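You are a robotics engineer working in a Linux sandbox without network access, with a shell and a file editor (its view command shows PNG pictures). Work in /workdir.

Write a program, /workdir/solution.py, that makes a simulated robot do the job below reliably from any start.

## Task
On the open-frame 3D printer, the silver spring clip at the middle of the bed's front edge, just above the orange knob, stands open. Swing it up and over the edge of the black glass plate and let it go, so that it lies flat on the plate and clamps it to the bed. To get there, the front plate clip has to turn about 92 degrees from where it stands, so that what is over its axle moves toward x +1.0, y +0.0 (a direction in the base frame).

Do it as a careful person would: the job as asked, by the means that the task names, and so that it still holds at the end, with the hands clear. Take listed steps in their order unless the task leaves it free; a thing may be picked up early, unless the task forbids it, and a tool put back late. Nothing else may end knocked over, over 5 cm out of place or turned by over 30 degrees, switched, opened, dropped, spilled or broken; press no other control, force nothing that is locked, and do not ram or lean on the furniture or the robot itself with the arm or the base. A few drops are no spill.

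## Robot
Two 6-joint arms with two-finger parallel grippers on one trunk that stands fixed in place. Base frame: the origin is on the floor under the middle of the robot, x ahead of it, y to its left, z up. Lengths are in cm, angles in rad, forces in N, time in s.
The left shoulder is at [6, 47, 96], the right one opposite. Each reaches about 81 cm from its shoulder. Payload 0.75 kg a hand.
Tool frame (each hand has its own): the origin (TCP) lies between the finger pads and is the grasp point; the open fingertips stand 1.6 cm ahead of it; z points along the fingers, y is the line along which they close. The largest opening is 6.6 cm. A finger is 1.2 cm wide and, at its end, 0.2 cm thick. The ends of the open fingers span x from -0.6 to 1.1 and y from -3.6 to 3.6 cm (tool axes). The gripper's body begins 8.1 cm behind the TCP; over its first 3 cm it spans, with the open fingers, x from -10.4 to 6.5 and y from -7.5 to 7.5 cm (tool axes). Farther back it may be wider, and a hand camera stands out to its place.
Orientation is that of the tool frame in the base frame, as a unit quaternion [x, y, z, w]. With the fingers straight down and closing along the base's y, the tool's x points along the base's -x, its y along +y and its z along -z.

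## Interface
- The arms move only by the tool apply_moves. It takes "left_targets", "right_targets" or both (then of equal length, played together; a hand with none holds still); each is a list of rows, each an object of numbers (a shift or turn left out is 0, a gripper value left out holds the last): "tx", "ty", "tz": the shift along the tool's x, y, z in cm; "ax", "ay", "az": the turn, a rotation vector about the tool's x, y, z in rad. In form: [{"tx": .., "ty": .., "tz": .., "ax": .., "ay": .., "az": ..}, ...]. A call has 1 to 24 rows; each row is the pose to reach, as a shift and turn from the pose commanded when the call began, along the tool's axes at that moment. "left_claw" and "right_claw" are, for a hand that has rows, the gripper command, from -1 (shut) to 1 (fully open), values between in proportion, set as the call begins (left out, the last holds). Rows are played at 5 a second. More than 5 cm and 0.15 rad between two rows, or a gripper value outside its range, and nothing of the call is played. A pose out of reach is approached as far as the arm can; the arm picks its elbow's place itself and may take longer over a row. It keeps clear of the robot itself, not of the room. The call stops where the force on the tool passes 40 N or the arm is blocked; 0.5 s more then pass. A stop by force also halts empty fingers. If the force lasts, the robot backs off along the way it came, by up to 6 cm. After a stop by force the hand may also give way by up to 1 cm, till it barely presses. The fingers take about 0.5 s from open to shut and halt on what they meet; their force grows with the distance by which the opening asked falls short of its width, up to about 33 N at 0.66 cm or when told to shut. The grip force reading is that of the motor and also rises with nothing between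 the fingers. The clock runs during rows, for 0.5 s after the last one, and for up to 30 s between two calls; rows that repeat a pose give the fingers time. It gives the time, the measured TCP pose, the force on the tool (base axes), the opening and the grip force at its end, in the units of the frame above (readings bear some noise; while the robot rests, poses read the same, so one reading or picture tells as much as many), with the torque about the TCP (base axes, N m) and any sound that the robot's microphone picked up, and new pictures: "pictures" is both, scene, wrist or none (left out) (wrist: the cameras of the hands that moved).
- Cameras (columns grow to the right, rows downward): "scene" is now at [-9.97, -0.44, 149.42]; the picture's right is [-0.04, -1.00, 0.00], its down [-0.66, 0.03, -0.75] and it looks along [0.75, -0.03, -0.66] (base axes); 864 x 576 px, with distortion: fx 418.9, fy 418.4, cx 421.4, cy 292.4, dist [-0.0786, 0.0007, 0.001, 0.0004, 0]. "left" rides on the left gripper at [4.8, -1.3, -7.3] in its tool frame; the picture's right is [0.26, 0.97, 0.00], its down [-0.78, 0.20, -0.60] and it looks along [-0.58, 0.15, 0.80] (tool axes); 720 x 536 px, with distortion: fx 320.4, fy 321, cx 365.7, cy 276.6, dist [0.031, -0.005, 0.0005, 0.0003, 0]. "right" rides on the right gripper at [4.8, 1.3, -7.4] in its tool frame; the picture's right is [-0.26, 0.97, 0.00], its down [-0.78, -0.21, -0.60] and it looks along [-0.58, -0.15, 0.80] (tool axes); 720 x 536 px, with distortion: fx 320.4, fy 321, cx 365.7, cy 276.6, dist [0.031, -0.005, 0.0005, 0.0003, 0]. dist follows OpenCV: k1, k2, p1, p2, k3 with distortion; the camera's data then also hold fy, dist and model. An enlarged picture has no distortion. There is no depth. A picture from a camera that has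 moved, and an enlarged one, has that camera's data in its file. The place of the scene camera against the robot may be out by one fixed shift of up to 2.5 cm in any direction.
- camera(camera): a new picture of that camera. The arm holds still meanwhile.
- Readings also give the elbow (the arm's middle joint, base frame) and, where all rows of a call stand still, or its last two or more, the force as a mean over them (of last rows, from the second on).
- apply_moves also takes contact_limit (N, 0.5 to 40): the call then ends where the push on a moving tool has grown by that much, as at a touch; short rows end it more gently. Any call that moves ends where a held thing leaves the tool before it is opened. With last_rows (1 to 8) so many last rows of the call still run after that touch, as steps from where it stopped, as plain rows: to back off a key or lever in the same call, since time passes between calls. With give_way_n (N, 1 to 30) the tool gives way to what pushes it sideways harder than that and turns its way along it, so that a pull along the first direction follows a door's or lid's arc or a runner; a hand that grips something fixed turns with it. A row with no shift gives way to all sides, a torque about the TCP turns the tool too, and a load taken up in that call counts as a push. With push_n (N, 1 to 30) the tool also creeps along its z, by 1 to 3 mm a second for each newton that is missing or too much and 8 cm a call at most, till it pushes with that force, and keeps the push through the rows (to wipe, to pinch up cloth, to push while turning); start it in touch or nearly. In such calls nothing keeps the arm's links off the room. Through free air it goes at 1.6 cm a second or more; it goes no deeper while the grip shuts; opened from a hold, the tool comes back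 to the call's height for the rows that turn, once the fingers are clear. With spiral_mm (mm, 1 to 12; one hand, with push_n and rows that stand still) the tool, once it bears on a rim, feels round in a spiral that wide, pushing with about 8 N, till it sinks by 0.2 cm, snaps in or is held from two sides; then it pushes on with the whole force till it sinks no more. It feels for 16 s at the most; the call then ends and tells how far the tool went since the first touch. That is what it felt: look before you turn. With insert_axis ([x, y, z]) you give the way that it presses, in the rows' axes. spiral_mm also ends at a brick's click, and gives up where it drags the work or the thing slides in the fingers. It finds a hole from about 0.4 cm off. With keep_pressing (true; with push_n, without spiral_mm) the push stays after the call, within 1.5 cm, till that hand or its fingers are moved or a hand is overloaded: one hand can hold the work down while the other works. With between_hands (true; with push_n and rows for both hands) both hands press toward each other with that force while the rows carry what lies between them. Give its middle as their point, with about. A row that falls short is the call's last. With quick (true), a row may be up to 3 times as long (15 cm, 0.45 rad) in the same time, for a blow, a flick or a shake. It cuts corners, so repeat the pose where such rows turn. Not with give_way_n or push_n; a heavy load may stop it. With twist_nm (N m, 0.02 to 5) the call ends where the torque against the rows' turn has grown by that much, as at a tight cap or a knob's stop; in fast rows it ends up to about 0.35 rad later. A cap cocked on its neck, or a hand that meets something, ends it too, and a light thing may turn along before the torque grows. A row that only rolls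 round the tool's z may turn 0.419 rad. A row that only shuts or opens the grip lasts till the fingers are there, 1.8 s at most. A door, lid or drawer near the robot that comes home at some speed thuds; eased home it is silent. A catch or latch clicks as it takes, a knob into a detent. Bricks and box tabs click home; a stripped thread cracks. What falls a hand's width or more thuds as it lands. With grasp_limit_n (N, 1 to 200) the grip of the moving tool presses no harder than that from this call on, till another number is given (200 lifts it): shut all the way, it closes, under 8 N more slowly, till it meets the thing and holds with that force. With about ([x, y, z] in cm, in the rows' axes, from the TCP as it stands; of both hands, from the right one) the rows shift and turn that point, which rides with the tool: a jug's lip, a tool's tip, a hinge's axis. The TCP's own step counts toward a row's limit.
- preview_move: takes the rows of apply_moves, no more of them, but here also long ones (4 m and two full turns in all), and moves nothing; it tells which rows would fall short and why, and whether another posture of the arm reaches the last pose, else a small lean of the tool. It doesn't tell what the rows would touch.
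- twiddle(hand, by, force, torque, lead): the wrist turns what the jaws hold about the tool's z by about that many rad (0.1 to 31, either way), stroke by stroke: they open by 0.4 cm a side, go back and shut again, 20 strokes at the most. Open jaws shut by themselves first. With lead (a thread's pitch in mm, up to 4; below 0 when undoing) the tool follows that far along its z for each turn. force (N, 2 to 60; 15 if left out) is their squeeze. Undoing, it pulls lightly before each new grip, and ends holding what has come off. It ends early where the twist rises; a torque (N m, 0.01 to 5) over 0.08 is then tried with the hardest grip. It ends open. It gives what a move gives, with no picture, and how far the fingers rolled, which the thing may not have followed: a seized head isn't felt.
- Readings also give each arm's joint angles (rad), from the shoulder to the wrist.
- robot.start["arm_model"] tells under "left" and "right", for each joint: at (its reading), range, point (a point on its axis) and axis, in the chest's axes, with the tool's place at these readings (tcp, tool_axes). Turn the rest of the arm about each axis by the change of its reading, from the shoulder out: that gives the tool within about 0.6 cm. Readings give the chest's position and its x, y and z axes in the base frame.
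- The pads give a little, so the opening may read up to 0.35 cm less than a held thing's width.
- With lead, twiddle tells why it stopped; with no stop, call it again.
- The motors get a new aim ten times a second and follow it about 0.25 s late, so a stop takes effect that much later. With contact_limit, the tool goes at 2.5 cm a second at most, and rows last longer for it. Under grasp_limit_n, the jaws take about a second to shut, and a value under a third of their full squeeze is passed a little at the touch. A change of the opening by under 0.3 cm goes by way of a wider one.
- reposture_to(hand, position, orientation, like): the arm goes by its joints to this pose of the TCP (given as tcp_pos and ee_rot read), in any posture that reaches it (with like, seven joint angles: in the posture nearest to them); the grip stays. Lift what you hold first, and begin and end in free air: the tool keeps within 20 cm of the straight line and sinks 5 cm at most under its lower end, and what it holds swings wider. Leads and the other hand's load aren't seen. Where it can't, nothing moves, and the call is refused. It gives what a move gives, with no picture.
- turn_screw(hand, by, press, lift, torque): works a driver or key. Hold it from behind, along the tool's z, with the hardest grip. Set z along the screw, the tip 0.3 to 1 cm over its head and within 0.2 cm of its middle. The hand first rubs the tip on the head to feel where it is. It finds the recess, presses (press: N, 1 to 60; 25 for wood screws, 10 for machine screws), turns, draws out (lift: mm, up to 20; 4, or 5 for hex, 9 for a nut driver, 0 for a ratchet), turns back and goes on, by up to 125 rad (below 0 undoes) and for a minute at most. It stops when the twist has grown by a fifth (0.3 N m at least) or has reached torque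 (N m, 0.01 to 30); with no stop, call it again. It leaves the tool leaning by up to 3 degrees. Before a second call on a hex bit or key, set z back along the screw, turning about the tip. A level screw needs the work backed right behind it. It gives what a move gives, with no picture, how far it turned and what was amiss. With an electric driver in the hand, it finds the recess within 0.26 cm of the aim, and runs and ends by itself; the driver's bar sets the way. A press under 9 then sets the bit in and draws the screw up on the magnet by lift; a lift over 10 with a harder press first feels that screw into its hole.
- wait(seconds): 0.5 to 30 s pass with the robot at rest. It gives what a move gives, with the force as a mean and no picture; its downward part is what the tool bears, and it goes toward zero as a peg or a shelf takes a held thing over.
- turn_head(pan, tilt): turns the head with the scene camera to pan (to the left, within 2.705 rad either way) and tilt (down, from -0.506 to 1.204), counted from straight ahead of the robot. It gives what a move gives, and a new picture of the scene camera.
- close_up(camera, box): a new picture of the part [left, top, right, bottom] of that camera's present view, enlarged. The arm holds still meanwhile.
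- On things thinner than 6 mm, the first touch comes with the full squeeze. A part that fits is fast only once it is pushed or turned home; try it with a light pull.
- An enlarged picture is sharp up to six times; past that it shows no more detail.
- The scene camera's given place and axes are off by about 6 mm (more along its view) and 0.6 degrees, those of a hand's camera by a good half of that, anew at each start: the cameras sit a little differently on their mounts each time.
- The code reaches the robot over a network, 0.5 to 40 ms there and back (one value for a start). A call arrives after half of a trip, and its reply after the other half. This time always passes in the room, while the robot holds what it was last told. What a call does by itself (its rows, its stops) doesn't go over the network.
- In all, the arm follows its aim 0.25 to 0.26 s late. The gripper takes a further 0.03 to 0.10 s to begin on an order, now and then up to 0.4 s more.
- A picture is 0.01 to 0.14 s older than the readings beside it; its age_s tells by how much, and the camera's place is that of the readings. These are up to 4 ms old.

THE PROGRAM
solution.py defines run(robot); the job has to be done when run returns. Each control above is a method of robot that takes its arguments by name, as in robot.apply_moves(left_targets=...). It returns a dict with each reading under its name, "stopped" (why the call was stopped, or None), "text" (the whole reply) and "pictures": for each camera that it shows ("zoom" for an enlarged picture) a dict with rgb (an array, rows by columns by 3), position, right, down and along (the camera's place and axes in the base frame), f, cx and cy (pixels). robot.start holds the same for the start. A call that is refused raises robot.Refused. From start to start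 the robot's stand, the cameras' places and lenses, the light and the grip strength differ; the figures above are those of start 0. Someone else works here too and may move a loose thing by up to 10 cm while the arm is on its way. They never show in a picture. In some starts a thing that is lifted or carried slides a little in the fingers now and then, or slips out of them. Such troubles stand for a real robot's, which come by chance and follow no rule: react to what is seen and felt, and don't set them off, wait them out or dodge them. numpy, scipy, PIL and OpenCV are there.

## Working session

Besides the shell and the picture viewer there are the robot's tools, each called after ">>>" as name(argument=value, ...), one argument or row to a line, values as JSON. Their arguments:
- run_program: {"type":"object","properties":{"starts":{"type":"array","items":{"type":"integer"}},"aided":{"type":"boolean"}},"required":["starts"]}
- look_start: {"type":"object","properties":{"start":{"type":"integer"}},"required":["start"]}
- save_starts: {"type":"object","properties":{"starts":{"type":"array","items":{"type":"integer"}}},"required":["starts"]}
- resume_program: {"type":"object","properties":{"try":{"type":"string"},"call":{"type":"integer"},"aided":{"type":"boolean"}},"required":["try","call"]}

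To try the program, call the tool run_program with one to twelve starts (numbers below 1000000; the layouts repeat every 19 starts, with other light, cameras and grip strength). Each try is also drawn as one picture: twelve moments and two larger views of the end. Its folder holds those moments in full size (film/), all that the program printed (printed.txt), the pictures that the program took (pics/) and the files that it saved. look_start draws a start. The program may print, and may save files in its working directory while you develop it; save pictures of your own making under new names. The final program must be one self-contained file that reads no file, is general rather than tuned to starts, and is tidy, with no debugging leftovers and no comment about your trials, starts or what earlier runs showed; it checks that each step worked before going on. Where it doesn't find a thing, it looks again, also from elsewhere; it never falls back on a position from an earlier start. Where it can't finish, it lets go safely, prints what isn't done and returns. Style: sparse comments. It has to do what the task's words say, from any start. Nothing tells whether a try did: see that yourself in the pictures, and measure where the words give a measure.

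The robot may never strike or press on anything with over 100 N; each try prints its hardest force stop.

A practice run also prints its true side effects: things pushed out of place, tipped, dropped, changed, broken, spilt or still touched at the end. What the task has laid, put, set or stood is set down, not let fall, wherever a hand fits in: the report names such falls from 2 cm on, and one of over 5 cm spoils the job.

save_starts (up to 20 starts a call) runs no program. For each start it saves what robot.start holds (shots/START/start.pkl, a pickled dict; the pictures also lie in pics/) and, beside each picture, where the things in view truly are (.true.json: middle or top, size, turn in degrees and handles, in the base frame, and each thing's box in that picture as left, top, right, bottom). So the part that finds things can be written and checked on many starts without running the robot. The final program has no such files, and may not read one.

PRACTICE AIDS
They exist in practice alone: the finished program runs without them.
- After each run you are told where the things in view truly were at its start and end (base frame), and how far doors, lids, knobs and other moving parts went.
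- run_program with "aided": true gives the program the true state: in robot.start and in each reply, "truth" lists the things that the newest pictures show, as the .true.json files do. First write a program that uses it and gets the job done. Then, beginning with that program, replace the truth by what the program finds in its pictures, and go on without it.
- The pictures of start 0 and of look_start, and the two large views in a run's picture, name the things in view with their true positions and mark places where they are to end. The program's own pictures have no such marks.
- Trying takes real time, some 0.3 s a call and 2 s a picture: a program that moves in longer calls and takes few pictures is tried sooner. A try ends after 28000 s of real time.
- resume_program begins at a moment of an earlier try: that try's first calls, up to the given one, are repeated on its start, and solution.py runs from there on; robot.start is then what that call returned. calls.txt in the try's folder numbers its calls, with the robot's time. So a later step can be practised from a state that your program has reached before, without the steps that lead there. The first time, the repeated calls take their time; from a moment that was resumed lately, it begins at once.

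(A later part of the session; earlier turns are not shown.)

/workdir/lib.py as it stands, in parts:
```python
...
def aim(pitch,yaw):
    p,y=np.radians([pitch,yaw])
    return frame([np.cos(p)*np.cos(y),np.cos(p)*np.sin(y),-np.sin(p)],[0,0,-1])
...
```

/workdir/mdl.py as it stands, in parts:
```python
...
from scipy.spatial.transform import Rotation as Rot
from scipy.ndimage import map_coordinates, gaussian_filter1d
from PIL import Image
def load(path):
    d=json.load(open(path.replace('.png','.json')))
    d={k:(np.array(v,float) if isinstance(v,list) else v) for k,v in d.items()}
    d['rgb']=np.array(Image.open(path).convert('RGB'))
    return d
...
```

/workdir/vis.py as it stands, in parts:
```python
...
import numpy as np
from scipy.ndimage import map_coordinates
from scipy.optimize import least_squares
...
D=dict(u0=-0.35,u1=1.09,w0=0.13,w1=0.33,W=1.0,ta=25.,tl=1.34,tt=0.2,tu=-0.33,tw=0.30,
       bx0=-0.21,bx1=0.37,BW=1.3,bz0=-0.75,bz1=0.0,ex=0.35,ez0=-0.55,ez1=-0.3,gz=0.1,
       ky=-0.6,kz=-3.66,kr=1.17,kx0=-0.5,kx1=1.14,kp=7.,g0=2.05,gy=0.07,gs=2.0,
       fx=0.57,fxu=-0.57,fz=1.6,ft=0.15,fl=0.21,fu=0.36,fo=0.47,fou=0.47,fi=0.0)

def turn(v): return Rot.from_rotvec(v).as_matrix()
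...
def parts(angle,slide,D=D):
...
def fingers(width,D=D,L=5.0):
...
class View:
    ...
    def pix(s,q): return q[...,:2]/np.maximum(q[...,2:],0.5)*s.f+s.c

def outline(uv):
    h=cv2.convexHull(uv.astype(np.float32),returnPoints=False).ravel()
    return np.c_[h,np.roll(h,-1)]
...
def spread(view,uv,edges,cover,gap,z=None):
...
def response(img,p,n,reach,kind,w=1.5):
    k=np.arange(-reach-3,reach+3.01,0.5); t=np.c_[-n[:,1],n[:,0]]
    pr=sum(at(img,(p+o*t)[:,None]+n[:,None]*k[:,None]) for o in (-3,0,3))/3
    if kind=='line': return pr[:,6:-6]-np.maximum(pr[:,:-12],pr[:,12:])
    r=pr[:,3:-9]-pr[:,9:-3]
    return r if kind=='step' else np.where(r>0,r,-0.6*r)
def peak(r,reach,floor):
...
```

```bash
cd /workdir; python3 - <<'E'
s=open('vis.py').read()
s=s.replace("fx=0.57,fxu=-0.57,fz=1.6,ft=0.15,fl=0.21,fu=0.36,fo=0.47,fou=0.47,fi=0.0","fx=0.51,fxu=-0.51,fz=1.6,ft=0.167,fl=0.2,fu=0.346,fo=0.447,fou=0.447,fi=0.09")
s=s.replace("import map_coordinates","import map_coordinates, gaussian_filter1d")
s+='''
FLOOR=dict(step=0.12,either=0.12,line=0.04)
class Group:
    def __init__(s,name,view,img,kind,uv,z,edges,cover,gap=8):
        s.name,s.img,s.kind=name,img,kind
        s.I,s.S,s.n=spread(view,uv,edges,cover,gap)
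        s.uv=uv
        z0,z1=z[s.I[:,0]],z[s.I[:,1]]
        s.S3=s.S*z0/(s.S*z0+(1-s.S)*z1)
        s.view=view
    def place(s,Q):
        return s.view.pix(Q[s.I[:,0]]+(Q[s.I[:,1]]-Q[s.I[:,0]])*s.S3[:,None])
    def profile(s,Q,reach):
        r=response(s.img,s.place(Q),s.n,reach,s.kind).clip(0)**2
        return r/(r+(2*FLOOR[s.kind])**2)

def align(shape,groups,x0,sigma,x=None,reaches=(40,10,4),tries=200):
    sigma=np.array(sigma,float); x=np.array(x0 if x is None else x,float)
    rng=np.random.default_rng(0)
    for reach in reaches:
        Q=shape(x); G=[g for g in groups(Q) if len(g.n)]
        if not G: return x,{}
        def lay(Q): return np.concatenate([(g.place(Q[g.name])*g.n).sum(1) for g in G])
        d0=lay(Q)
        J=np.column_stack([(lay(shape(x+0.01*e))-d0)/0.01 for e in np.diag(sigma)])
        E=np.vstack([g.profile(Q[g.name],reach) for g in G])
        share=np.concatenate([np.full(len(g.n),min(1,(20/len(g.n))**0.5)) for g in G])
        prior=(x0-x)/sigma
        H=np.zeros((1,len(x)))
        if reach>15: H=np.vstack([H,rng.normal(size=(tries,len(x)))*rng.uniform(0.3,1.2,(tries,1))])
        rows=np.arange(len(E)); JJ=(J[:,:,None]*J[:,None]).reshape(len(J),-1)
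        for s in [s for s in (9,6,4,2.5,1.5,1) if s<=reach/3.5]:
            A=gaussian_filter1d(E,2*s,mode='constant')*np.hypot(s,1.5)+0.15
            B=gaussian_filter1d(E,2*s,order=1,mode='constant')*np.hypot(s,1.5)*2
            for _ in range(3):
                k=(2*(H@J.T+reach)).clip(0,4*reach-1e-6); i=k.astype(int); f=k-i
                a=A[rows,i]*(1-f)+A[rows,i+1]*f; b=B[rows,i]*(1-f)+B[rows,i+1]*f
                w=share*(a-0.15)/a/(s*s+2)
                N=(w@JJ).reshape(-1,len(x),len(x))+np.eye(len(x))
                H=H+np.linalg.solve(N,((share*b/a)@J+prior-H)[...,None])[...,0]
        x=x+sigma*H[(np.log(a)@share-0.5*((H-prior)**2).sum(1)).argmax()]
    Q=shape(x)
    return x,{g.name:(g.profile(Q[g.name],1.5).max(1).mean(),len(g.n)) for g in groups(Q) if len(g.n)}

def printer_groups(view,Q,mask):
    U={k:view.pix(q) for k,q in Q.items()}
    cov=lambda *names:[(m,6) for m in mask]+[(U[k],3) for k in names]
    G=lambda k,img,kind,edges,cover,gap=8:Group(k,view,img,kind,U[k],Q[k][:,2],edges,cover,gap)
    pairs=np.arange(len(U['grid'])).reshape(-1,2)
    d=U['rim'][1]-U['rim'][0]
    up=(U['rim'][2]-U['rim'][0])@[d[1],-d[0]]>0
    return [G('leaf',view.grey,'either',outline(U['leaf']),cov()+[(U['tab'],1)],6),
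            G('tab',view.grey,'either',outline(U['tab']),cov()+[(U['leaf'],1)],6),
            G('bracket',view.grey,'either',outline(U['bracket']),cov('leaf','tab'),6),
            G('knob',view.orange,'step',outline(U['knob']),cov('leaf','tab')),
            G('rim',view.grey,'step',[(1,0),(2,3)] if up else [(0,1),(3,2)],cov('leaf','tab','bracket'),14),
            G('grid',view.grey,'line',pairs,cov('leaf','tab'),14)]

KNOB=np.array([0.3,-0.6,-3.6])
def placed(R,t,x,D=D):
    Rn=R@turn(x[:3]); tn=t+R@(KNOB+x[3:6])-Rn@KNOB
    return {k:v@Rn.T+tn for k,v in parts(x[6],x[7],D).items()},Rn,tn

def knobs(view,lo,hi):
    out=[]
    for level in (1.3,1.0,0.7):
        m=cv2.morphologyEx((view.orange>level).astype(np.uint8),cv2.MORPH_OPEN,np.ones((2,2) if lo>30 and view.f<500 else (5,5),np.uint8))
        for c in cv2.findContours(m,cv2.RETR_EXTERNAL,cv2.CHAIN_APPROX_SIMPLE)[0]:
            h=cv2.convexHull(c); M=cv2.moments(h)
            if M['m00']<15: continue
            uv=np.array([M['m10'],M['m01']])/M['m00']
            _,wh,_=cv2.minAreaRect(h)
            if cv2.contourArea(c)<0.75*M['m00'] or max(wh)>1.8*min(wh): continue
            ray=np.r_[(uv-view.c)/view.f,1]
            V=(parts(0,0)['knob']-KNOB)@view.R.T
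            depth=20.
            for _ in range(3):
                depth*=np.sqrt(cv2.contourArea(cv2.convexHull(view.pix(V+ray*depth).astype(np.float32)))/M['m00'])
            if lo<depth<hi and all(np.linalg.norm(uv-u)>0.3*min(wh) for u,_ in out): out.append((uv,ray*depth))
    return [q for _,q in out]

def scan_angle(view,R,t,slide,mask):
    out=[]
    angles=np.arange(-6,103,2.)
    for a in angles:
        Q={k:v@R.T+t for k,v in parts(a,slide).items()}
        G=[g for g in printer_groups(view,Q,mask)[:2] if len(g.n)]
        e=np.concatenate([g.profile(Q[g.name],1.5).max(1) for g in G]) if G else np.zeros(1)
        out.append(e.mean())
    return angles,np.array(out)

def overlay(view,Q,mask=(),size=(600,450)):
    im=(255*(view.pic['rgb']/255)**.6).astype(np.uint8)
    for g in printer_groups(view,Q,mask):
        for p in g.place(Q[g.name]): cv2.circle(im,tuple((p*16).astype(int)),24,(255,0,255) if g.name in('leaf','tab') else (0,255,0),-1,cv2.LINE_AA,4)
    for uv in mask:
        for i,j in outline(uv): cv2.line(im,tuple(uv[i].astype(int)),tuple(uv[j].astype(int)),(0,255,255),1)
    return cv2.resize(im,size,interpolation=cv2.INTER_AREA)
'''
open('vis.py','w').write(s)
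E
cat > t1.py <<'E'
from vis import *
import pickle,glob,time,sys
from PIL import Image
runs=sorted(glob.glob('runs/007_start*')); cal=pickle.load(open('fba.pkl','rb'))
def camtool(x):
    v=View(x['pic']); p=np.array(x['r']['left_tcp_pos']); R=Rot.from_quat(x['r']['left_ee_rot']).as_matrix()
    return v,v.R@R,v.R@(p-v.pos)
ims=[];out=[]
for k,r in enumerate(runs):
    d=pickle.load(open(r+'/data.pkl','rb')); c=cal[k]
    _,Rt,tt=camtool(d[2]); Rt=turn(c[:3])@Rt; tt=turn(c[:3])@(tt+c[3:])
    for i,x in enumerate(d):
        if x['tag']=='shut': continue
        v=View(x['pic']); head=x['tag'][:4]=='head'
        mask=[] if head else [v.pix(V@Rt.T+tt) for V in fingers(6.81 if i==1 else -0.26,D,6).values()]
        K=knobs(v,5,150); ex=v.R@(x['P']+KNOB-v.pos)
        if not K: print(r,i,'no knob'); continue
        q=min(K,key=lambda q:np.linalg.norm(q-ex))
        R=v.R; t=q-R@KNOB; t0=time.time()
        s=np.linalg.norm(q)*0.03; a=0.015 if head else 0.06
        sl=10-(x['bed'] or 10)
        xx,sup=align(lambda x:placed(R,t,x)[0],lambda Q:printer_groups(v,Q,mask),np.r_[np.zeros(6),x['th'],sl],[a,a,a,s,s,s,5,0.2])
        Q,Rn,tn=placed(R,t,xx)
        tip=Rn.T@(Rt@[0.51,0,1.6]+tt-tn)
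        out.append((r,i,Rn,tn,xx[6],xx[7],mask,x['th'],sl))
        if k in (0,1) or i in (0,): print(r[-7:],i,x['tag'],len(K),np.round(np.degrees(xx[:3]),1),np.round(xx[3:6],2),'th %.1f/%.1f sl %.2f/%.2f'%(xx[6],x['th'],xx[7],sl),' '.join('%s %.2f'%(k[:2],a) for k,(a,n) in sup.items()),np.round(tip,2) if not head else np.round(v.pos+R.T@tn-x['P'],1),'%.2f'%(time.time()-t0))
        if k<3 and i in (0,3,7,14): ims.append(overlay(v,Q,mask,(480,360)))
pickle.dump(out,open('fits.pkl','wb'))
Image.fromarray(np.vstack([np.hstack(ims[i:i+4]) for i in range(0,12,4)])).save('m.png')
E
python3 t1.py
```

```text
_start1 0 head 3 [0.5 0.4 0.9] [-7.38 -0.19  5.31] th 93.8/92.0 sl -0.03/0.00 le 0.72 ta 0.94 br 0.83 kn 0.88 ri 0.97 gr 0.94 [0.7 1.1 1.5] 0.05
_start1 1 open 1 [ 0.5 -0.6  3.6] [-5.16  1.38  3.97] th 92.5/92.0 sl 0.00/0.00 le 0.77 ta 0.92 br 0.85 kn 0.87 ri 0.97 gr 0.83 [-24.17   8.4   11.33] 0.04
_start1 3 L1 1 [-0.5  0.3  2.1] [-1.78  0.72  1.69] th 93.0/92.0 sl 0.01/0.00 le 0.76 ta 0.92 br 0.80 kn 0.82 ri 0.96 gr 0.91 [-8.97  2.31  7.04] 0.06
_start1 4 L2 1 [-0.4  0.2  2.3] [-1.04  0.43  0.94] th 92.7/92.0 sl 0.02/0.00 le 0.69 ta 0.94 br 0.78 kn 0.84 ri 0.95 gr 0.88 [-4.9   0.55  2.02] 0.05
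_start1 5 push 1 [-0.3  0.2  2.4] [-0.86  0.44  0.9 ] th 91.2/92.0 sl 0.04/0.00 le 0.59 ta 0.93 br 0.80 kn 0.84 ri 0.94 gr 0.86 [-2.55  0.26  0.85] 0.06
_start1 6 push 1 [-0.3  0.2  2.4] [-0.7   0.43  0.8 ] th 91.1/92.0 sl 0.05/0.00 le 0.38 ta 0.92 br 0.77 kn 0.82 ri 0.94 gr 0.86 [-1.42  0.27  0.29] 0.06
_start1 7 push 1 [ 0.9  2.8 -0.7] [-0.84  0.57  1.13] th 75.5/80.5 sl 0.04/0.00 le 0.65 ta 0.90 br 0.53 kn 0.71 ri 0.34 gr 0.15 [-0.9   0.48  0.77] 0.07
_start1 8 push 1 [-0.3  0.1  2.4] [-0.31  0.31  0.59] th 57.5/60.4 sl 0.13/0.00 le 0.72 ta 0.82 br 0.79 kn 0.82 ri 0.92 gr 0.84 [-0.11  0.27  0.39] 0.07
_start1 9 push 1 [-0.3  0.1  2.3] [-0.11  0.19  0.33] th 32.3/36.5 sl 0.11/0.01 le 0.69 ta 0.73 br 0.87 kn 0.80 ri 0.89 gr 0.87 [0.27 0.24 0.32] 0.07
_start1 10 push 1 [-0.3  0.5  2.2] [-0.14  0.2   0.34] th -3.7/-1.5 sl 0.07/0.04 le 0.43 ta 0.52 br 0.89 kn 0.81 ri 0.87 gr 0.87 [0.94 0.39 0.25] 0.08
_start1 11 push 1 [-0.3  0.5  2.2] [-0.15  0.21  0.35] th -3.1/-1.5 sl 0.07/0.04 le 0.52 ta 0.50 br 0.90 kn 0.80 ri 0.89 gr 0.87 [1.09 0.33 0.24] 0.08
_start1 12 push 1 [-0.4  0.7  2.1] [-0.22  0.26  0.4 ] th -3.1/-1.5 sl 0.10/0.05 le 0.53 ta 0.51 br 0.89 kn 0.84 ri 0.87 gr 0.87 [1.44 0.25 0.23] 0.08
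_start1 13 up 1 [-1.   7.6  1.5] [-0.54  0.48  1.19] th 14.5/-1.5 sl 0.63/0.05 le 0.14 ta 0.31 br 0.17 kn 0.42 ri 0.52 gr 0.27 [-4.82  2.97  5.98] 0.07
_start1 14 after 1 [-0.5  1.   2.2] [-0.66  0.28  0.8 ] th -3.7/-1.5 sl 0.04/0.05 le 0.83 ta 0.69 br 0.89 kn 0.83 ri 0.96 gr 0.94 [-5.35  0.95  5.62] 0.06
_start1 15 head2 2 [0.5 0.8 0.9] [-4.62 -0.13  3.31] th -2.7/-1.5 sl 0.02/0.05 le 0.89 ta 0.88 br 0.88 kn 0.89 ri 0.97 gr 0.94 [0.7 1.1 1.6] 0.05
start13 0 head 2 [ 0.2  1.1 -0.7] [-8.16 -0.08  6.81] th 93.0/92.0 sl 0.00/0.00 le 0.73 ta 0.93 br 0.86 kn 0.88 ri 0.97 gr 0.93 [ 0.3 -1.1 -0.3] 0.04
start13 1 open 1 [-0.8 -0.8  2.1] [-3.97  1.21  3.02] th 92.5/92.0 sl -0.01/0.00 le 0.76 ta 0.92 br 0.78 kn 0.86 ri 0.97 gr 0.82 [-24.18   8.95  11.22] 0.04
start13 3 L1 1 [-1.3 -0.4  1.2] [-1.39  0.58  1.32] th 93.2/92.0 sl 0.00/0.00 le 0.76 ta 0.93 br 0.78 kn 0.80 ri 0.96 gr 0.91 [-8.8   2.63  6.75] 0.06
start13 4 L2 1 [-1.2 -0.4  1.3] [-0.45  0.18  0.41] th 91.6/92.0 sl -0.02/0.00 le 0.60 ta 0.95 br 0.83 kn 0.84 ri 0.96 gr 0.80 [-4.86  0.77  1.61] 0.05
start13 5 push 2 [-1.1 -0.6  1.6] [-0.27  0.15  0.32] th 93.4/92.0 sl 0.00/0.00 le 0.37 ta 0.95 br 0.84 kn 0.85 ri 0.94 gr 0.78 [-2.54  0.65  0.34] 0.05
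start13 6 push 1 [-1.1 -0.8  1.6] [-0.24  0.18  0.37] th 91.0/92.0 sl 0.06/0.00 le 0.28 ta 0.94 br 0.77 kn 0.84 ri 0.93 gr 0.78 [-1.14  0.41  0.02] 0.06
start13 7 push 1 [-1.1 -0.9  1.6] [-0.11  0.16  0.31] th 71.3/73.7 sl 0.11/0.01 le 0.60 ta 0.83 br 0.79 kn 0.83 ri 0.92 gr 0.81 [-0.65  0.5  -0.03] 0.06
start13 8 push 1 [-3.1 -1.1 -2.9] [-0.93  6.56 -2.15] th 47.7/47.5 sl 0.04/0.04 le 0.26 ta 0.19 kn 0.41 ri 0.00 gr 0.01 [-83.61  22.19  66.69] 0.02
start13 9 push 1 [-1.1 -0.9  1.5] [0.4  0.11 0.21] th 43.2/47.6 sl 0.49/0.37 le 0.69 ta 0.81 br 0.85 kn 0.81 ri 0.90 gr 0.82 [-0.13  0.43  0.05] 0.07
start13 10 push 1 [-1.  -0.4  1.6] [0.56 0.15 0.3 ] th 52.5/47.9 sl 0.72/0.75 le 0.43 ta 0.49 br 0.79 kn 0.84 ri 0.89 gr 0.81 [ 0.06  0.41 -0.02] 0.07
start13 11 push 1 [-1.  -0.3  1.5] [0.77 0.17 0.33] th 54.9/48.1 sl 1.04/1.05 le 0.25 ta 0.40 br 0.77 kn 0.61 ri 0.88 gr 0.80 [ 0.13  0.39 -0.05] 0.07
start13 12 push 1 [-2.5  1.1 -3.3] [ 0.16 -0.    0.11] th 41.5/48.5 sl 1.88/1.51 le 0.20 ta 0.30 br 0.04 kn 0.25 ri 0.11 gr 0.65 [1.05 0.51 0.22] 0.08
start13 13 up 1 [-4.8  0.6 -5.9] [-0.77  0.66  1.12] th 32.1/48.2 sl 1.19/1.54 le 0.49 ta 0.57 br 0.08 kn 0.21 ri 0.05 gr 0.56 [-0.24  1.34  2.61] 0.08
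start13 14 after 1 [-1.2 -0.2  1.4] [1.22 0.17 0.43] th 45.6/48.2 sl 1.57/1.54 le 0.95 ta 0.95 br 0.78 kn 0.84 ri 0.96 gr 0.93 [-6.68  1.26  5.11] 0.07
start13 15 head2 2 [ 0.2  1.5 -0.7] [-3.05 -0.09  3.77] th 45.0/48.2 sl 1.56/1.54 le 0.95 ta 0.96 br 0.75 kn 0.89 ri 0.97 gr 0.93 [ 1.8 -1.1 -0.2] 0.05
start16 0 head 1 [0.5 1.8 0.6] [-7.07 -0.59  7.18] th 85.1/92.0 sl 0.18/0.00 le 0.41 ta 0.15 br 0.58 kn 0.20 ri 0.89 gr 0.27 [14.5  3.7 -9.1] 0.04
start17 0 head 1 [ 0.5 -3.2 -0.2] [-2.47 -0.64  4.06] th 89.1/92.0 sl -0.03/0.00 le 0.30 ta 0.41 br 0.04 kn 0.38 ri 0.22 gr 0.54 [ 27.6   1.  -23. ] 0.04
_start2 0 head 2 [-0.1  0.5  0.3] [-5.66 -0.15  5.01] th 92.7/92.0 sl 0.00/0.00 le 0.70 ta 0.94 br 0.88 kn 0.87 ri 0.89 gr 0.78 [-1.3  0.8  1.7] 0.05
_start4 0 head 1 [ 0.3  1.5 -0.2] [-16.81  -2.3   14.32] th 88.0/92.0 sl 0.02/0.00 le 0.69 ta 0.89 br 0.87 kn 0.86 ri 0.78 gr 0.68 [ 0.8 -0.5 -0.6] 0.04
_start8 0 head 1 [-0.2  0.4  0.2] [-6.33 -0.05  6.16] th 92.8/92.0 sl 0.01/0.00 le 0.74 ta 0.92 br 0.88 kn 0.87 ri 0.94 gr 0.79 [-1.6  0.2  1.9] 0.05
_start9 0 head 1 [0.1 0.8 0.4] [-14.52  -1.22  12.46] th 90.1/92.0 sl 0.00/0.00 le 0.69 ta 0.89 br 0.87 kn 0.88 ri 0.93 gr 0.65 [-1.7  0.3  2. ] 0.05
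```

View /workdir/m.png

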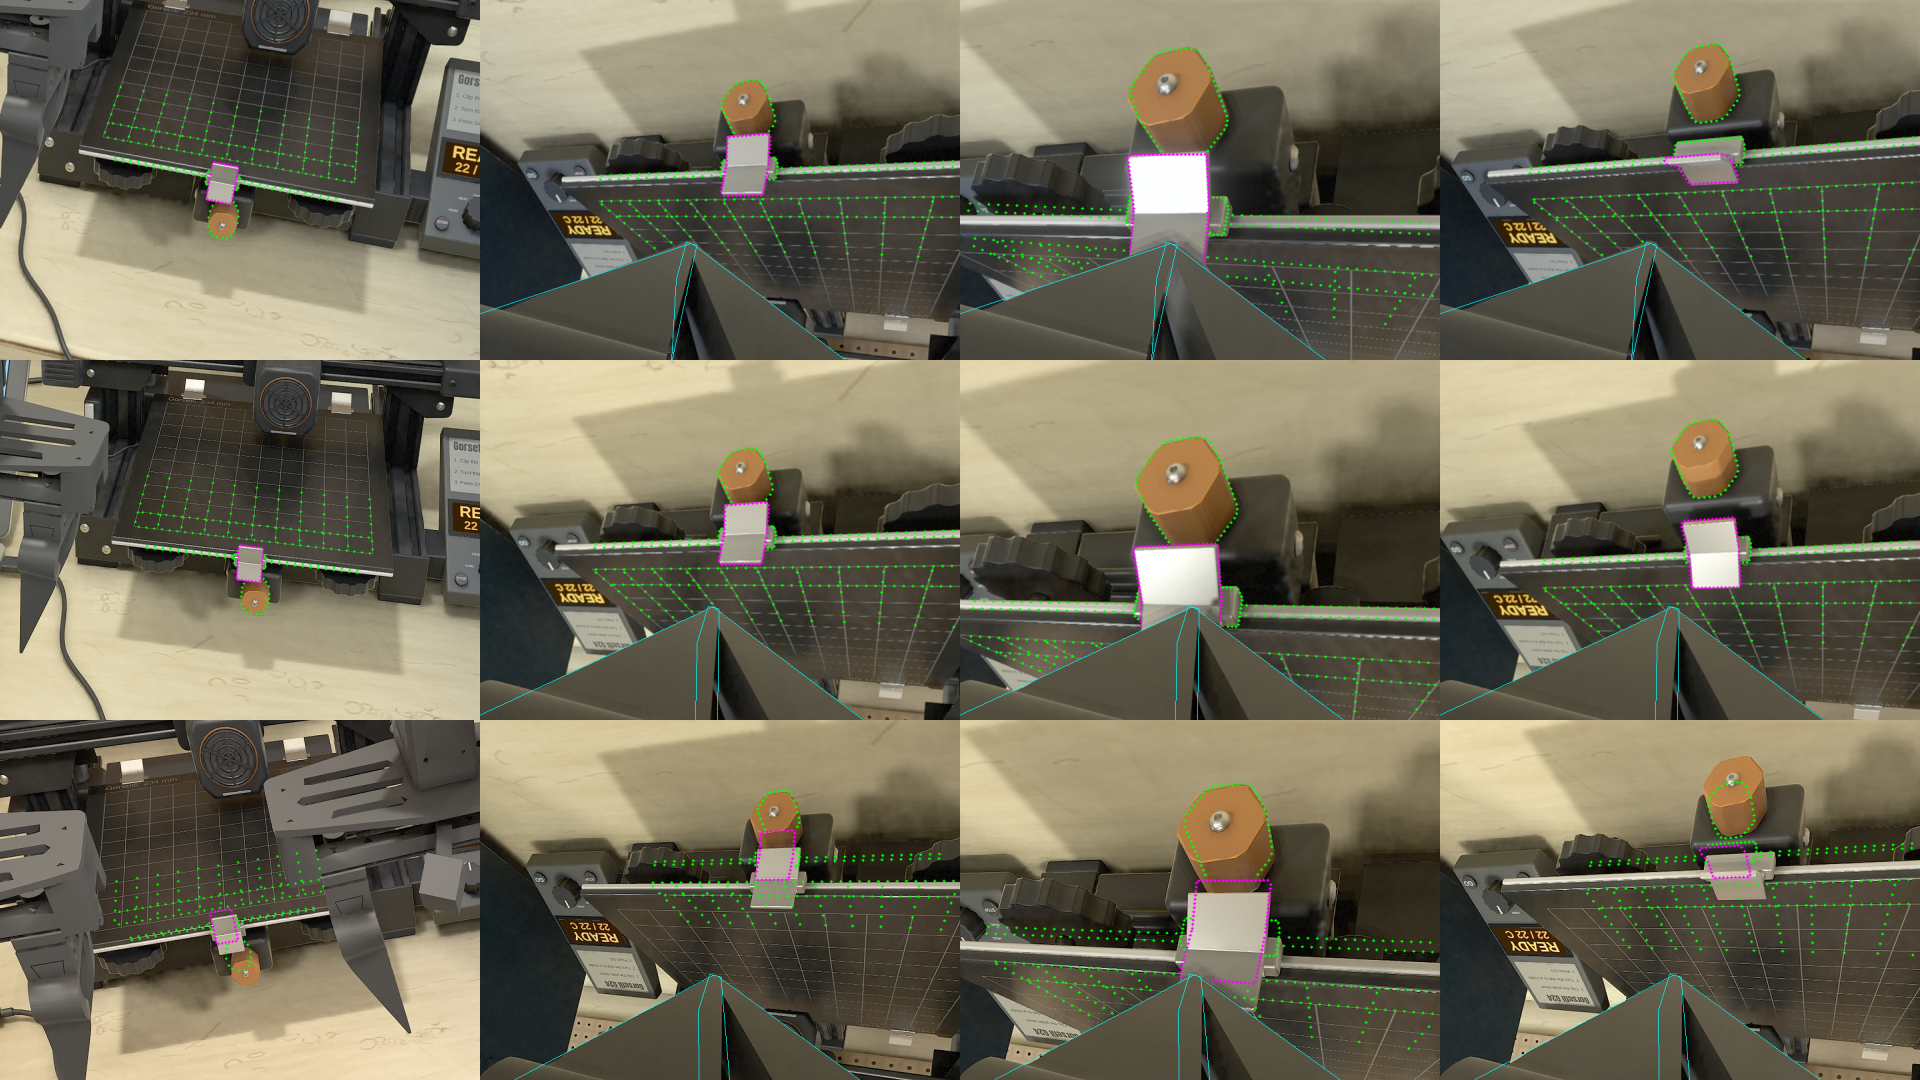

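```bash
cd /workdir; python3 - <<'E'
from vis import *
import pickle,glob
from PIL import Image
rows=[]
for r in sorted(glob.glob('runs/007_start*')):
    d=pickle.load(open(r+'/data.pkl','rb')); row=[]
    for i in (0,3,8):
        v=View(d[i]['pic']); rgb=cv2.GaussianBlur(d[i]['pic']['rgb'].astype(np.float32),(0,0),1)
        row.append(cv2.resize(cv2.applyColorMap((v.orange*128).clip(0,255).astype(np.uint8),cv2.COLORMAP_TURBO)[...,::-1],(320,240),interpolation=cv2.INTER_AREA))
    rows.append(np.hstack(row))
Image.fromarray(np.hstack([np.vstack(rows[:4]),np.vstack(rows[4:])])).save('m.png')
E
```

```text
(no output)
```

View /workdir/m.png

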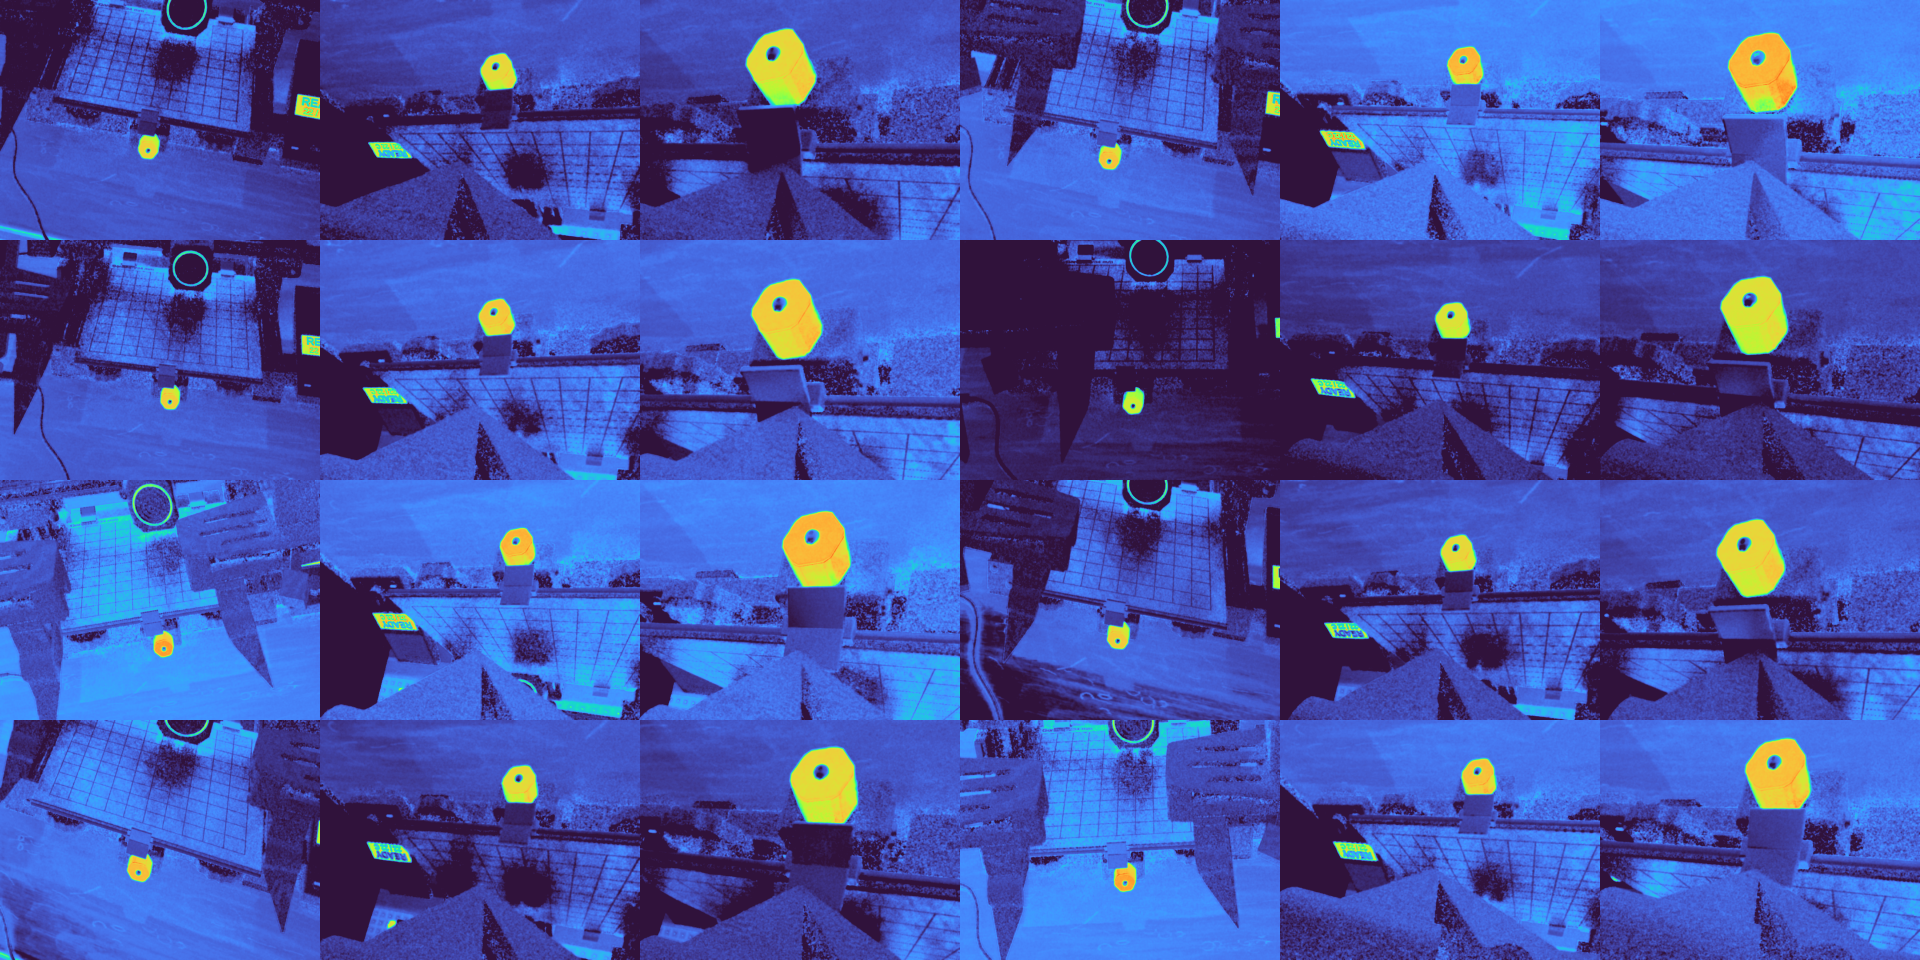

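```bash
cd /workdir; sed -i 's/for level in (1.3,1.0,0.7):/for level in np.median(view.orange)+np.array([0.55,0.8]):/' vis.py
python3 - <<'E'
s=open('/workdir/t1.py').read()
s=s.replace("x['th'],sl))","x['th'],sl,sup))").replace("if k in (0,1) or i in (0,):","if min(sup.get(g,(0,0))[0] for g in('knob','rim','grid'))<0.65:")
open('/workdir/t1.py','w').write(s)
E
python3 t1.py
cat > mba.py <<'E'
from vis import *
import pickle,scipy.sparse as sp
fits=[f for f in pickle.load(open('fits.pkl','rb')) if min(f[9].get(g,(0,0))[0] for g in('knob','rim','grid'))>0.65 and f[1] in (0,1,3,4,5,8,10,13,14,15)]
views=[];cache={}
for f in fits:
    if f[0] not in cache: cache={f[0]:pickle.load(open(f[0]+'/data.pkl','rb'))}
    views.append(View(cache[f[0]][f[1]]['pic']))
items=[(v,f[2],f[3],f[7],f[8],f[6]) for v,f in zip(views,fits)]
import mdl
_,C=pickle.load(open('ba.pkl','rb'))
for k in ('004_start0/pics/004_zoom','004_start0/pics/010_zoom'):
    items+= [(View(mdl.load(f'runs/{k}.png')),*C[k],92.,0.,[])]
print(len(items))
free='u0 u1 w0 w1 W ta tl tt tu tw bx0 bx1 BW bz0 bz1 ex ez0 ez1 gz ky kz kr kx0 kx1 kp g0 gy'.split()
nf=len(free); g0=np.array([D[k] for k in free]); g=g0.copy(); cams=np.zeros((len(items),6))
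def geo(g,c,it):
    E=dict(D); E.update(zip(free,g))
    return placed(it[1],it[2],np.r_[c,it[3],it[4]],E)[0]
pw=np.array([0.1 if k in('ta','kp') else 3 for k in free])
for reach in (6,5,4,4,3,3,3,3):
    S=np.diag(pw**2); b=pw**2*(g0-g); back=[]; allr={}
    for it,c in zip(items,cams):
        Q=geo(g,c,it); G=[x for x in printer_groups(it[0],Q,it[5]) if len(x.n)]
        lay=lambda Q:np.concatenate([(x.place(Q[x.name])*x.n).sum(1) for x in G])
        pk=[peak(response(x.img,x.place(Q[x.name]),x.n,reach,x.kind),reach,FLOOR[x.kind]) for x in G]
        for x,(o,w) in zip(G,pk): allr.setdefault(x.name,[]).extend(o[w>0])
        off=np.concatenate([p[0] for p in pk]); w=np.concatenate([p[1] for p in pk])/(1+(off/(reach/3))**2)
        d0=lay(Q)
        A=np.column_stack([(lay(geo(g+1e-4*e,c,it))-d0)/1e-4 for e in np.eye(nf)])
        B=np.column_stack([(lay(geo(g,c+1e-5*e,it))-d0)/1e-5 for e in np.eye(6)])
        N=np.linalg.inv(B.T@(B*w[:,None])+1e-3*np.eye(6)); AB=A.T@(B*w[:,None])
        S+=A.T@(A*w[:,None])-AB@N@AB.T; b+=A.T@(w*off)-AB@N@B.T@(w*off); back.append((N,AB,B.T@(w*off)))
    dg=np.linalg.solve(S,b); g+=dg
    for c,(N,AB,r) in zip(cams,back): c+=N@(r-AB.T@dg)
    print(reach,{k:round(float(np.median(np.abs(v))),2) for k,v in allr.items()})
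print(','.join('%s=%.3f'%kv for kv in zip(free,g)))
E
time python3 mba.py
```

```text
_start1 13 up 1 [-2.   8.4 -0.1] [-0.49  0.38  0.92] th 4.3/-1.5 sl 0.53/0.05 le 0.19 ta 0.38 br 0.22 kn 0.43 ri 0.53 gr 0.27 [-4.6   2.53  5.72] 0.08
start13 11 push 1 [-1.  -0.3  1.5] [0.88 0.1  0.22] th 55.4/48.1 sl 1.02/1.05 le 0.26 ta 0.41 br 0.77 kn 0.63 ri 0.88 gr 0.80 [ 0.14  0.39 -0.05] 0.08
start13 12 push 1 [-2.5  1.1 -3.3] [ 0.24 -0.06  0.02] th 41.3/48.5 sl 1.88/1.51 le 0.20 ta 0.31 br 0.04 kn 0.25 ri 0.11 gr 0.65 [1.06 0.5  0.22] 0.08
start13 13 up 1 [-5.   1.1 -6.2] [-0.65  0.55  0.95] th 32.7/48.2 sl 1.18/1.54 le 0.48 ta 0.59 br 0.07 kn 0.26 ri 0.05 gr 0.50 [-0.25  1.32  2.59] 0.09
start16 13 up 1 [0.4 1.2 0. ] [ 1.92 -0.73 -0.59] th 7.2/-1.5 sl 0.33/0.01 le 0.00 ta 0.44 br 0.17 kn 0.08 ri 0.50 gr 0.40 [-7.37  3.34  9.21] 0.07
start17 13 up 1 [ 3.9  2.3 -1.3] [-3.51  1.08  2.95] th 11.3/-1.5 sl -0.08/0.00 le 0.13 ta 0.48 br 0.58 kn 0.75 ri 0.87 gr 0.64 [ 1.17 -0.26  1.85] 0.08
_start2 12 push 1 [-1.7  1.6 -7.9] [ 0.49 -0.21 -0.2 ] th 41.5/47.1 sl 0.84/1.13 le 0.43 ta 0.40 br 0.09 kn 0.25 ri 0.12 gr 0.66 [ 0.56 -0.21  0.52] 0.08
_start2 13 up 1 [2.2 6.1 1.2] [-0.27 -0.31  0.07] th 31.2/46.5 sl 0.20/1.21 le 0.34 ta 0.37 br 0.42 kn 0.49 ri 0.04 gr 0.20 [-3.12  2.54  5.  ] 0.08
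_start4 11 push 1 [-0.7 -1.1 -9.2] [ 0.71 -0.3  -0.23] th 43.7/46.7 sl 2.04/1.24 le 0.33 ta 0.53 br 0.09 kn 0.16 ri 0.15 gr 0.66 [0.25 0.6  0.47] 0.08
_start4 12 push 1 [-0.3 -1.8 -8. ] [ 0.86 -0.3  -0.19] th 47.5/47.0 sl 2.22/1.50 le 0.17 ta 0.51 br 0.06 kn 0.23 ri 0.12 gr 0.68 [0.39 0.66 0.46] 0.08
_start4 13 up 1 [-1.1 -1.  -9. ] [ 0.71 -0.2  -0.15] th 38.4/46.7 sl 1.46/1.51 le 0.37 ta 0.52 br 0.05 kn 0.20 ri 0.06 gr 0.62 [0.13 1.37 1.13] 0.08
_start4 15 head2 1 [ 0.5  1.9 -0. ] [ 0.87 -0.1   0.56] th 43.8/46.7 sl -0.04/0.00 le 0.95 ta 0.96 br 0.77 kn 0.28 ri 0.97 gr 0.94 [ 2.2 -0.6 -0.5] 0.06
_start9 13 up 1 [  1.1 -10.9  -3.2] [-0.54  0.86  0.66] th -23.1/-1.5 sl 0.41/0.00 le 0.25 ta 0.72 br 0.42 kn 0.27 ri 0.16 gr 0.26 [-2.13  0.92  7.68] 0.08
74
6 {'leaf': 0.96, 'tab': 0.96, 'bracket': 1.09, 'knob': 1.17, 'rim': 1.61, 'grid': 0.31}
5 {'leaf': 0.48, 'tab': 0.49, 'bracket': 0.46, 'knob': 0.89, 'rim': 0.42, 'grid': 0.15}
4 {'leaf': 0.36, 'tab': 0.46, 'bracket': 0.38, 'knob': 0.86, 'rim': 0.4, 'grid': 0.13}
4 {'leaf': 0.31, 'tab': 0.44, 'bracket': 0.35, 'knob': 0.84, 'rim': 0.38, 'grid': 0.13}
3 {'leaf': 0.28, 'tab': 0.38, 'bracket': 0.33, 'knob': 0.83, 'rim': 0.38, 'grid': 0.13}
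3 {'leaf': 0.27, 'tab': 0.36, 'bracket': 0.3, 'knob': 0.83, 'rim': 0.38, 'grid': 0.12}
3 {'leaf': 0.25, 'tab': 0.3, 'bracket': 0.28, 'knob': 0.83, 'rim': 0.37, 'grid': 0.13}
3 {'leaf': 0.24, 'tab': 0.27, 'bracket': 0.28, 'knob': 0.83, 'rim': 0.37, 'grid': 0.13}
u0=-0.350,u1=1.203,w0=0.234,w1=0.395,W=0.995,ta=27.034,tl=1.516,tt=0.205,tu=-0.045,tw=0.329,bx0=-0.307,bx1=0.278,BW=1.293,bz0=-0.657,bz1=0.103,ex=0.387,ez0=-0.516,ez1=-0.173,gz=0.197,ky=-0.609,kz=-3.466,kr=1.161,kx0=-0.693,kx1=0.939,kp=9.515,g0=1.981,gy=0.094
real	0m7.399s
user	0m7.240s
sys	0m0.321s
```

```bash
cd /workdir; cat > upd.py <<'E'
import sys,re
s=open('vis.py').read()
for kv in sys.argv[1].split(','):
    k,v=kv.split('='); s=re.sub(r'(?<=[(, ])'+k+r'=-?[0-9.]+',k+'='+v,s,count=1)
open('vis.py','w').write(s)
E
python3 upd.py u1=1.203,w0=0.234,w1=0.395,W=0.995,ta=27.034,tl=1.516,tt=0.205,tu=-0.045,tw=0.329,bx0=-0.307,bx1=0.278,BW=1.293,bz0=-0.657,bz1=0.103,ex=0.387,ez0=-0.516,ez1=-0.173,gz=0.197,ky=-0.609,kz=-3.466,kr=1.161,kx0=-0.693,kx1=0.939,kp=9.515,g0=1.981,gy=0.094,u0=-0.1
for i in 1 2; do python3 t1.py >/dev/null; python3 mba.py | tail -2 > o.txt; cat o.txt; python3 upd.py $(tail -1 o.txt); done; sed -n 7,11p vis.py
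python3 - <<'E'
s=open('/workdir/t1.py').read()
s=s.replace("if min(sup.get(g,(0,0))[0] for g in('knob','rim','grid'))<0.65:","if 6<=i<=11: print(r[-7:],'th %.1f/%.1f sl %.2f/%.2f'%(xx[6],x['th'],xx[7],sl),np.round(tip,2),np.round(np.degrees(Rot.from_matrix(Rn.T@Rt@aim.T).as_rotvec()),1))\n        if 0:")
s=s.replace("ims=[];","from lib import aim as A; aim=A(45,-30)\nims=[];")
open('/workdir/t2.py','w').write(s)
E
python3 t2.py
```

```text
3 {'leaf': 0.22, 'tab': 0.27, 'bracket': 0.28, 'knob': 0.83, 'rim': 0.38, 'grid': 0.13}
u0=-0.100,u1=1.197,w0=0.231,w1=0.394,W=0.994,ta=26.778,tl=1.555,tt=0.201,tu=-0.013,tw=0.315,bx0=-0.308,bx1=0.277,BW=1.292,bz0=-0.661,bz1=0.099,ex=0.389,ez0=-0.521,ez1=-0.179,gz=0.187,ky=-0.608,kz=-3.462,kr=1.156,kx0=-0.703,kx1=0.935,kp=9.778,g0=1.990,gy=0.093
3 {'leaf': 0.22, 'tab': 0.27, 'bracket': 0.28, 'knob': 0.83, 'rim': 0.38, 'grid': 0.13}
u0=-0.100,u1=1.197,w0=0.231,w1=0.394,W=0.994,ta=26.775,tl=1.556,tt=0.201,tu=-0.011,tw=0.314,bx0=-0.308,bx1=0.277,BW=1.292,bz0=-0.661,bz1=0.099,ex=0.389,ez0=-0.521,ez1=-0.179,gz=0.187,ky=-0.608,kz=-3.462,kr=1.156,kx0=-0.703,kx1=0.935,kp=9.779,g0=1.990,gy=0.093
D=dict(u0=-0.100,u1=1.197,w0=0.231,w1=0.394,W=0.994,ta=26.775,tl=1.556,tt=0.201,tu=-0.011,tw=0.314,
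       bx0=-0.308,bx1=0.277,BW=1.292,bz0=-0.661,bz1=0.099,ex=0.389,ez0=-0.521,ez1=-0.179,gz=0.187,
       ky=-0.608,kz=-3.462,kr=1.156,kx0=-0.703,kx1=0.935,kp=9.779,g0=1.990,gy=0.093,gs=2.0,
       fx=0.51,fxu=-0.51,fz=1.6,ft=0.167,fl=0.2,fu=0.346,fo=0.447,fou=0.447,fi=0.09)

_start1 th 90.6/92.0 sl 0.03/0.00 [-1.52  0.25  0.44] [ 0.4 -0.  -1.8]
_start1 th 79.8/80.5 sl 0.04/0.00 [-0.42  0.2   0.64] [ 0.1 -0.3 -2. ]
_start1 th 60.6/60.4 sl 0.03/0.00 [-0.11  0.24  0.48] [ 0.1 -0.3 -2. ]
_start1 th 36.5/36.5 sl 0.03/0.01 [0.24 0.22 0.42] [-0.  -0.4 -2. ]
_start1 th -1.5/-1.5 sl 0.06/0.04 [0.81 0.4  0.38] [-0.  -0.6 -1.8]
_start1 th -1.5/-1.5 sl 0.06/0.04 [0.96 0.34 0.38] [-0.1 -0.8 -1.8]
start13 th 90.8/92.0 sl 0.04/0.00 [-1.23  0.38  0.15] [ 1.7  1.9 -1.1]
start13 th 73.0/73.7 sl 0.04/0.01 [-0.68  0.47  0.08] [ 1.6  1.9 -1.1]
start13 th 46.9/47.5 sl 0.07/0.04 [-0.18  0.45  0.12] [ 1.4  1.9 -1.3]
start13 th 47.2/47.6 sl 0.40/0.37 [-0.14  0.41  0.15] [ 1.2  1.7 -1.4]
start13 th 47.5/47.9 sl 0.78/0.75 [-0.14  0.4   0.15] [ 1.1  1.6 -1.5]
start13 th 62.2/48.1 sl 1.05/1.05 [-0.    0.4   0.09] [ 0.9  1.1 -1.8]
start16 th 91.1/92.0 sl 0.05/0.00 [-1.78 -0.41  0.84] [-0.9 -0.4 -0.9]
start16 th 91.4/92.0 sl 0.04/0.00 [-1.   -0.37  0.68] [-1.  -0.5 -0.9]
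start16 th 85.1/85.4 sl 0.05/0.00 [-0.52 -0.44  0.72] [-1.  -0.5 -0.9]
start16 th 60.9/60.8 sl 0.05/0.00 [-0.06 -0.36  0.67] [-1.1 -0.5 -1. ]
start16 th 48.2/48.7 sl 0.06/0.00 [ 0.16 -0.29  0.56] [-1.1 -0.4 -0.9]
start16 th -1.5/-1.5 sl 0.05/0.00 [ 0.5  -0.21  0.38] [-1.  -0.5 -0.8]
start17 th 91.5/92.0 sl -0.02/0.00 [-2.02 -0.63  0.59] [-2.4  0.4  2.8]
start17 th 90.8/92.0 sl -0.00/0.00 [-1.13 -0.58  0.65] [-2.5  0.4  2.8]
start17 th 81.9/81.2 sl 0.02/0.00 [-0.49 -0.47  0.65] [-2.5  0.5  2.7]
start17 th 63.2/62.7 sl 0.02/0.00 [-0.12 -0.47  0.63] [-2.6  0.5  2.7]
start17 th 43.9/43.9 sl 0.03/0.00 [ 0.22 -0.53  0.53] [-2.6  0.5  2.7]
start17 th -1.5/-1.5 sl 0.02/0.00 [ 0.54 -0.53  0.45] [-2.6  0.3  2.8]
_start2 th 91.2/92.0 sl 0.03/0.00 [-1.7  -0.25  0.26] [-0.1  0.4  1.5]
_start2 th 83.1/83.1 sl 0.05/0.00 [-0.74 -0.22  0.37] [-0.2  0.4  1.4]
_start2 th 57.8/57.8 sl 0.07/0.00 [-0.3  -0.24  0.21] [-0.2  0.5  1.3]
_start2 th 46.8/47.1 sl 0.10/0.05 [-0.07 -0.31  0.2 ] [-0.3  0.4  1.3]
_start2 th 46.8/47.1 sl 0.44/0.39 [-0.03 -0.35  0.22] [-0.4  0.4  1.2]
_start2 th 46.7/47.0 sl 0.63/0.59 [-0.03 -0.36  0.22] [-0.6  0.4  1. ]
_start4 th 91.4/92.0 sl 0.03/0.00 [-1.28  0.55 -0.11] [-1.   3.5  2.6]
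_start4 th 66.7/66.4 sl 0.05/0.01 [-0.61  0.4   0.1 ] [-1.4  3.3  2.3]
_start4 th 45.1/45.7 sl 0.07/0.03 [-0.17  0.44  0.11] [-1.6  3.2  2.2]
_start4 th 45.4/45.7 sl 0.56/0.54 [-0.15  0.43  0.12] [-1.8  3.2  2.1]
_start4 th 45.7/46.2 sl 0.90/0.87 [-0.15  0.43  0.12] [-2.2  2.8  2. ]
_start4 th 51.5/46.7 sl 1.25/1.24 [0.33 0.52 0.49] [-3.  -0.   0.4]
_start8 th 90.4/92.0 sl 0.03/0.00 [-1.46  0.34  0.44] [ 2.   0.8 -0.9]
_start8 th 71.8/72.9 sl 0.04/0.01 [-0.53  0.36  0.41] [ 1.8  0.8 -1.1]
_start8 th 45.6/46.0 sl 0.05/0.02 [0.01 0.24 0.3 ] [ 1.7  0.6 -1. ]
_start8 th -1.6/-1.5 sl 0.07/0.04 [0.33 0.24 0.38] [ 1.3  0.2 -0.9]
_start8 th -1.5/-1.5 sl 0.13/0.10 [0.72 0.42 0.37] [ 1.1  0.  -0.9]
_start8 th -1.6/-1.6 sl 0.13/0.10 [0.97 0.32 0.36] [ 0.8 -0.2 -0.9]
_start9 th 90.5/92.0 sl 0.02/0.00 [-1.88 -0.46  0.96] [-2.8  0.4  1.4]
_start9 th 91.4/92.0 sl 0.01/0.00 [-0.98 -0.5   1.02] [-3.1  0.1  1.3]
_start9 th 91.3/92.0 sl 0.02/0.00 [-0.55 -0.37  0.71] [-3.   0.3  1.4]
_start9 th 69.5/68.7 sl 0.03/0.00 [ 0.04 -0.49  0.89] [-3.1  0.1  1.2]
_start9 th 63.4/63.1 sl 0.02/0.00 [ 0.14 -0.43  0.86] [-3.1  0.2  1.2]
_start9 th 41.2/40.8 sl 0.02/0.00 [ 0.53 -0.3   0.7 ] [-3.1  0.2  1.3]
```

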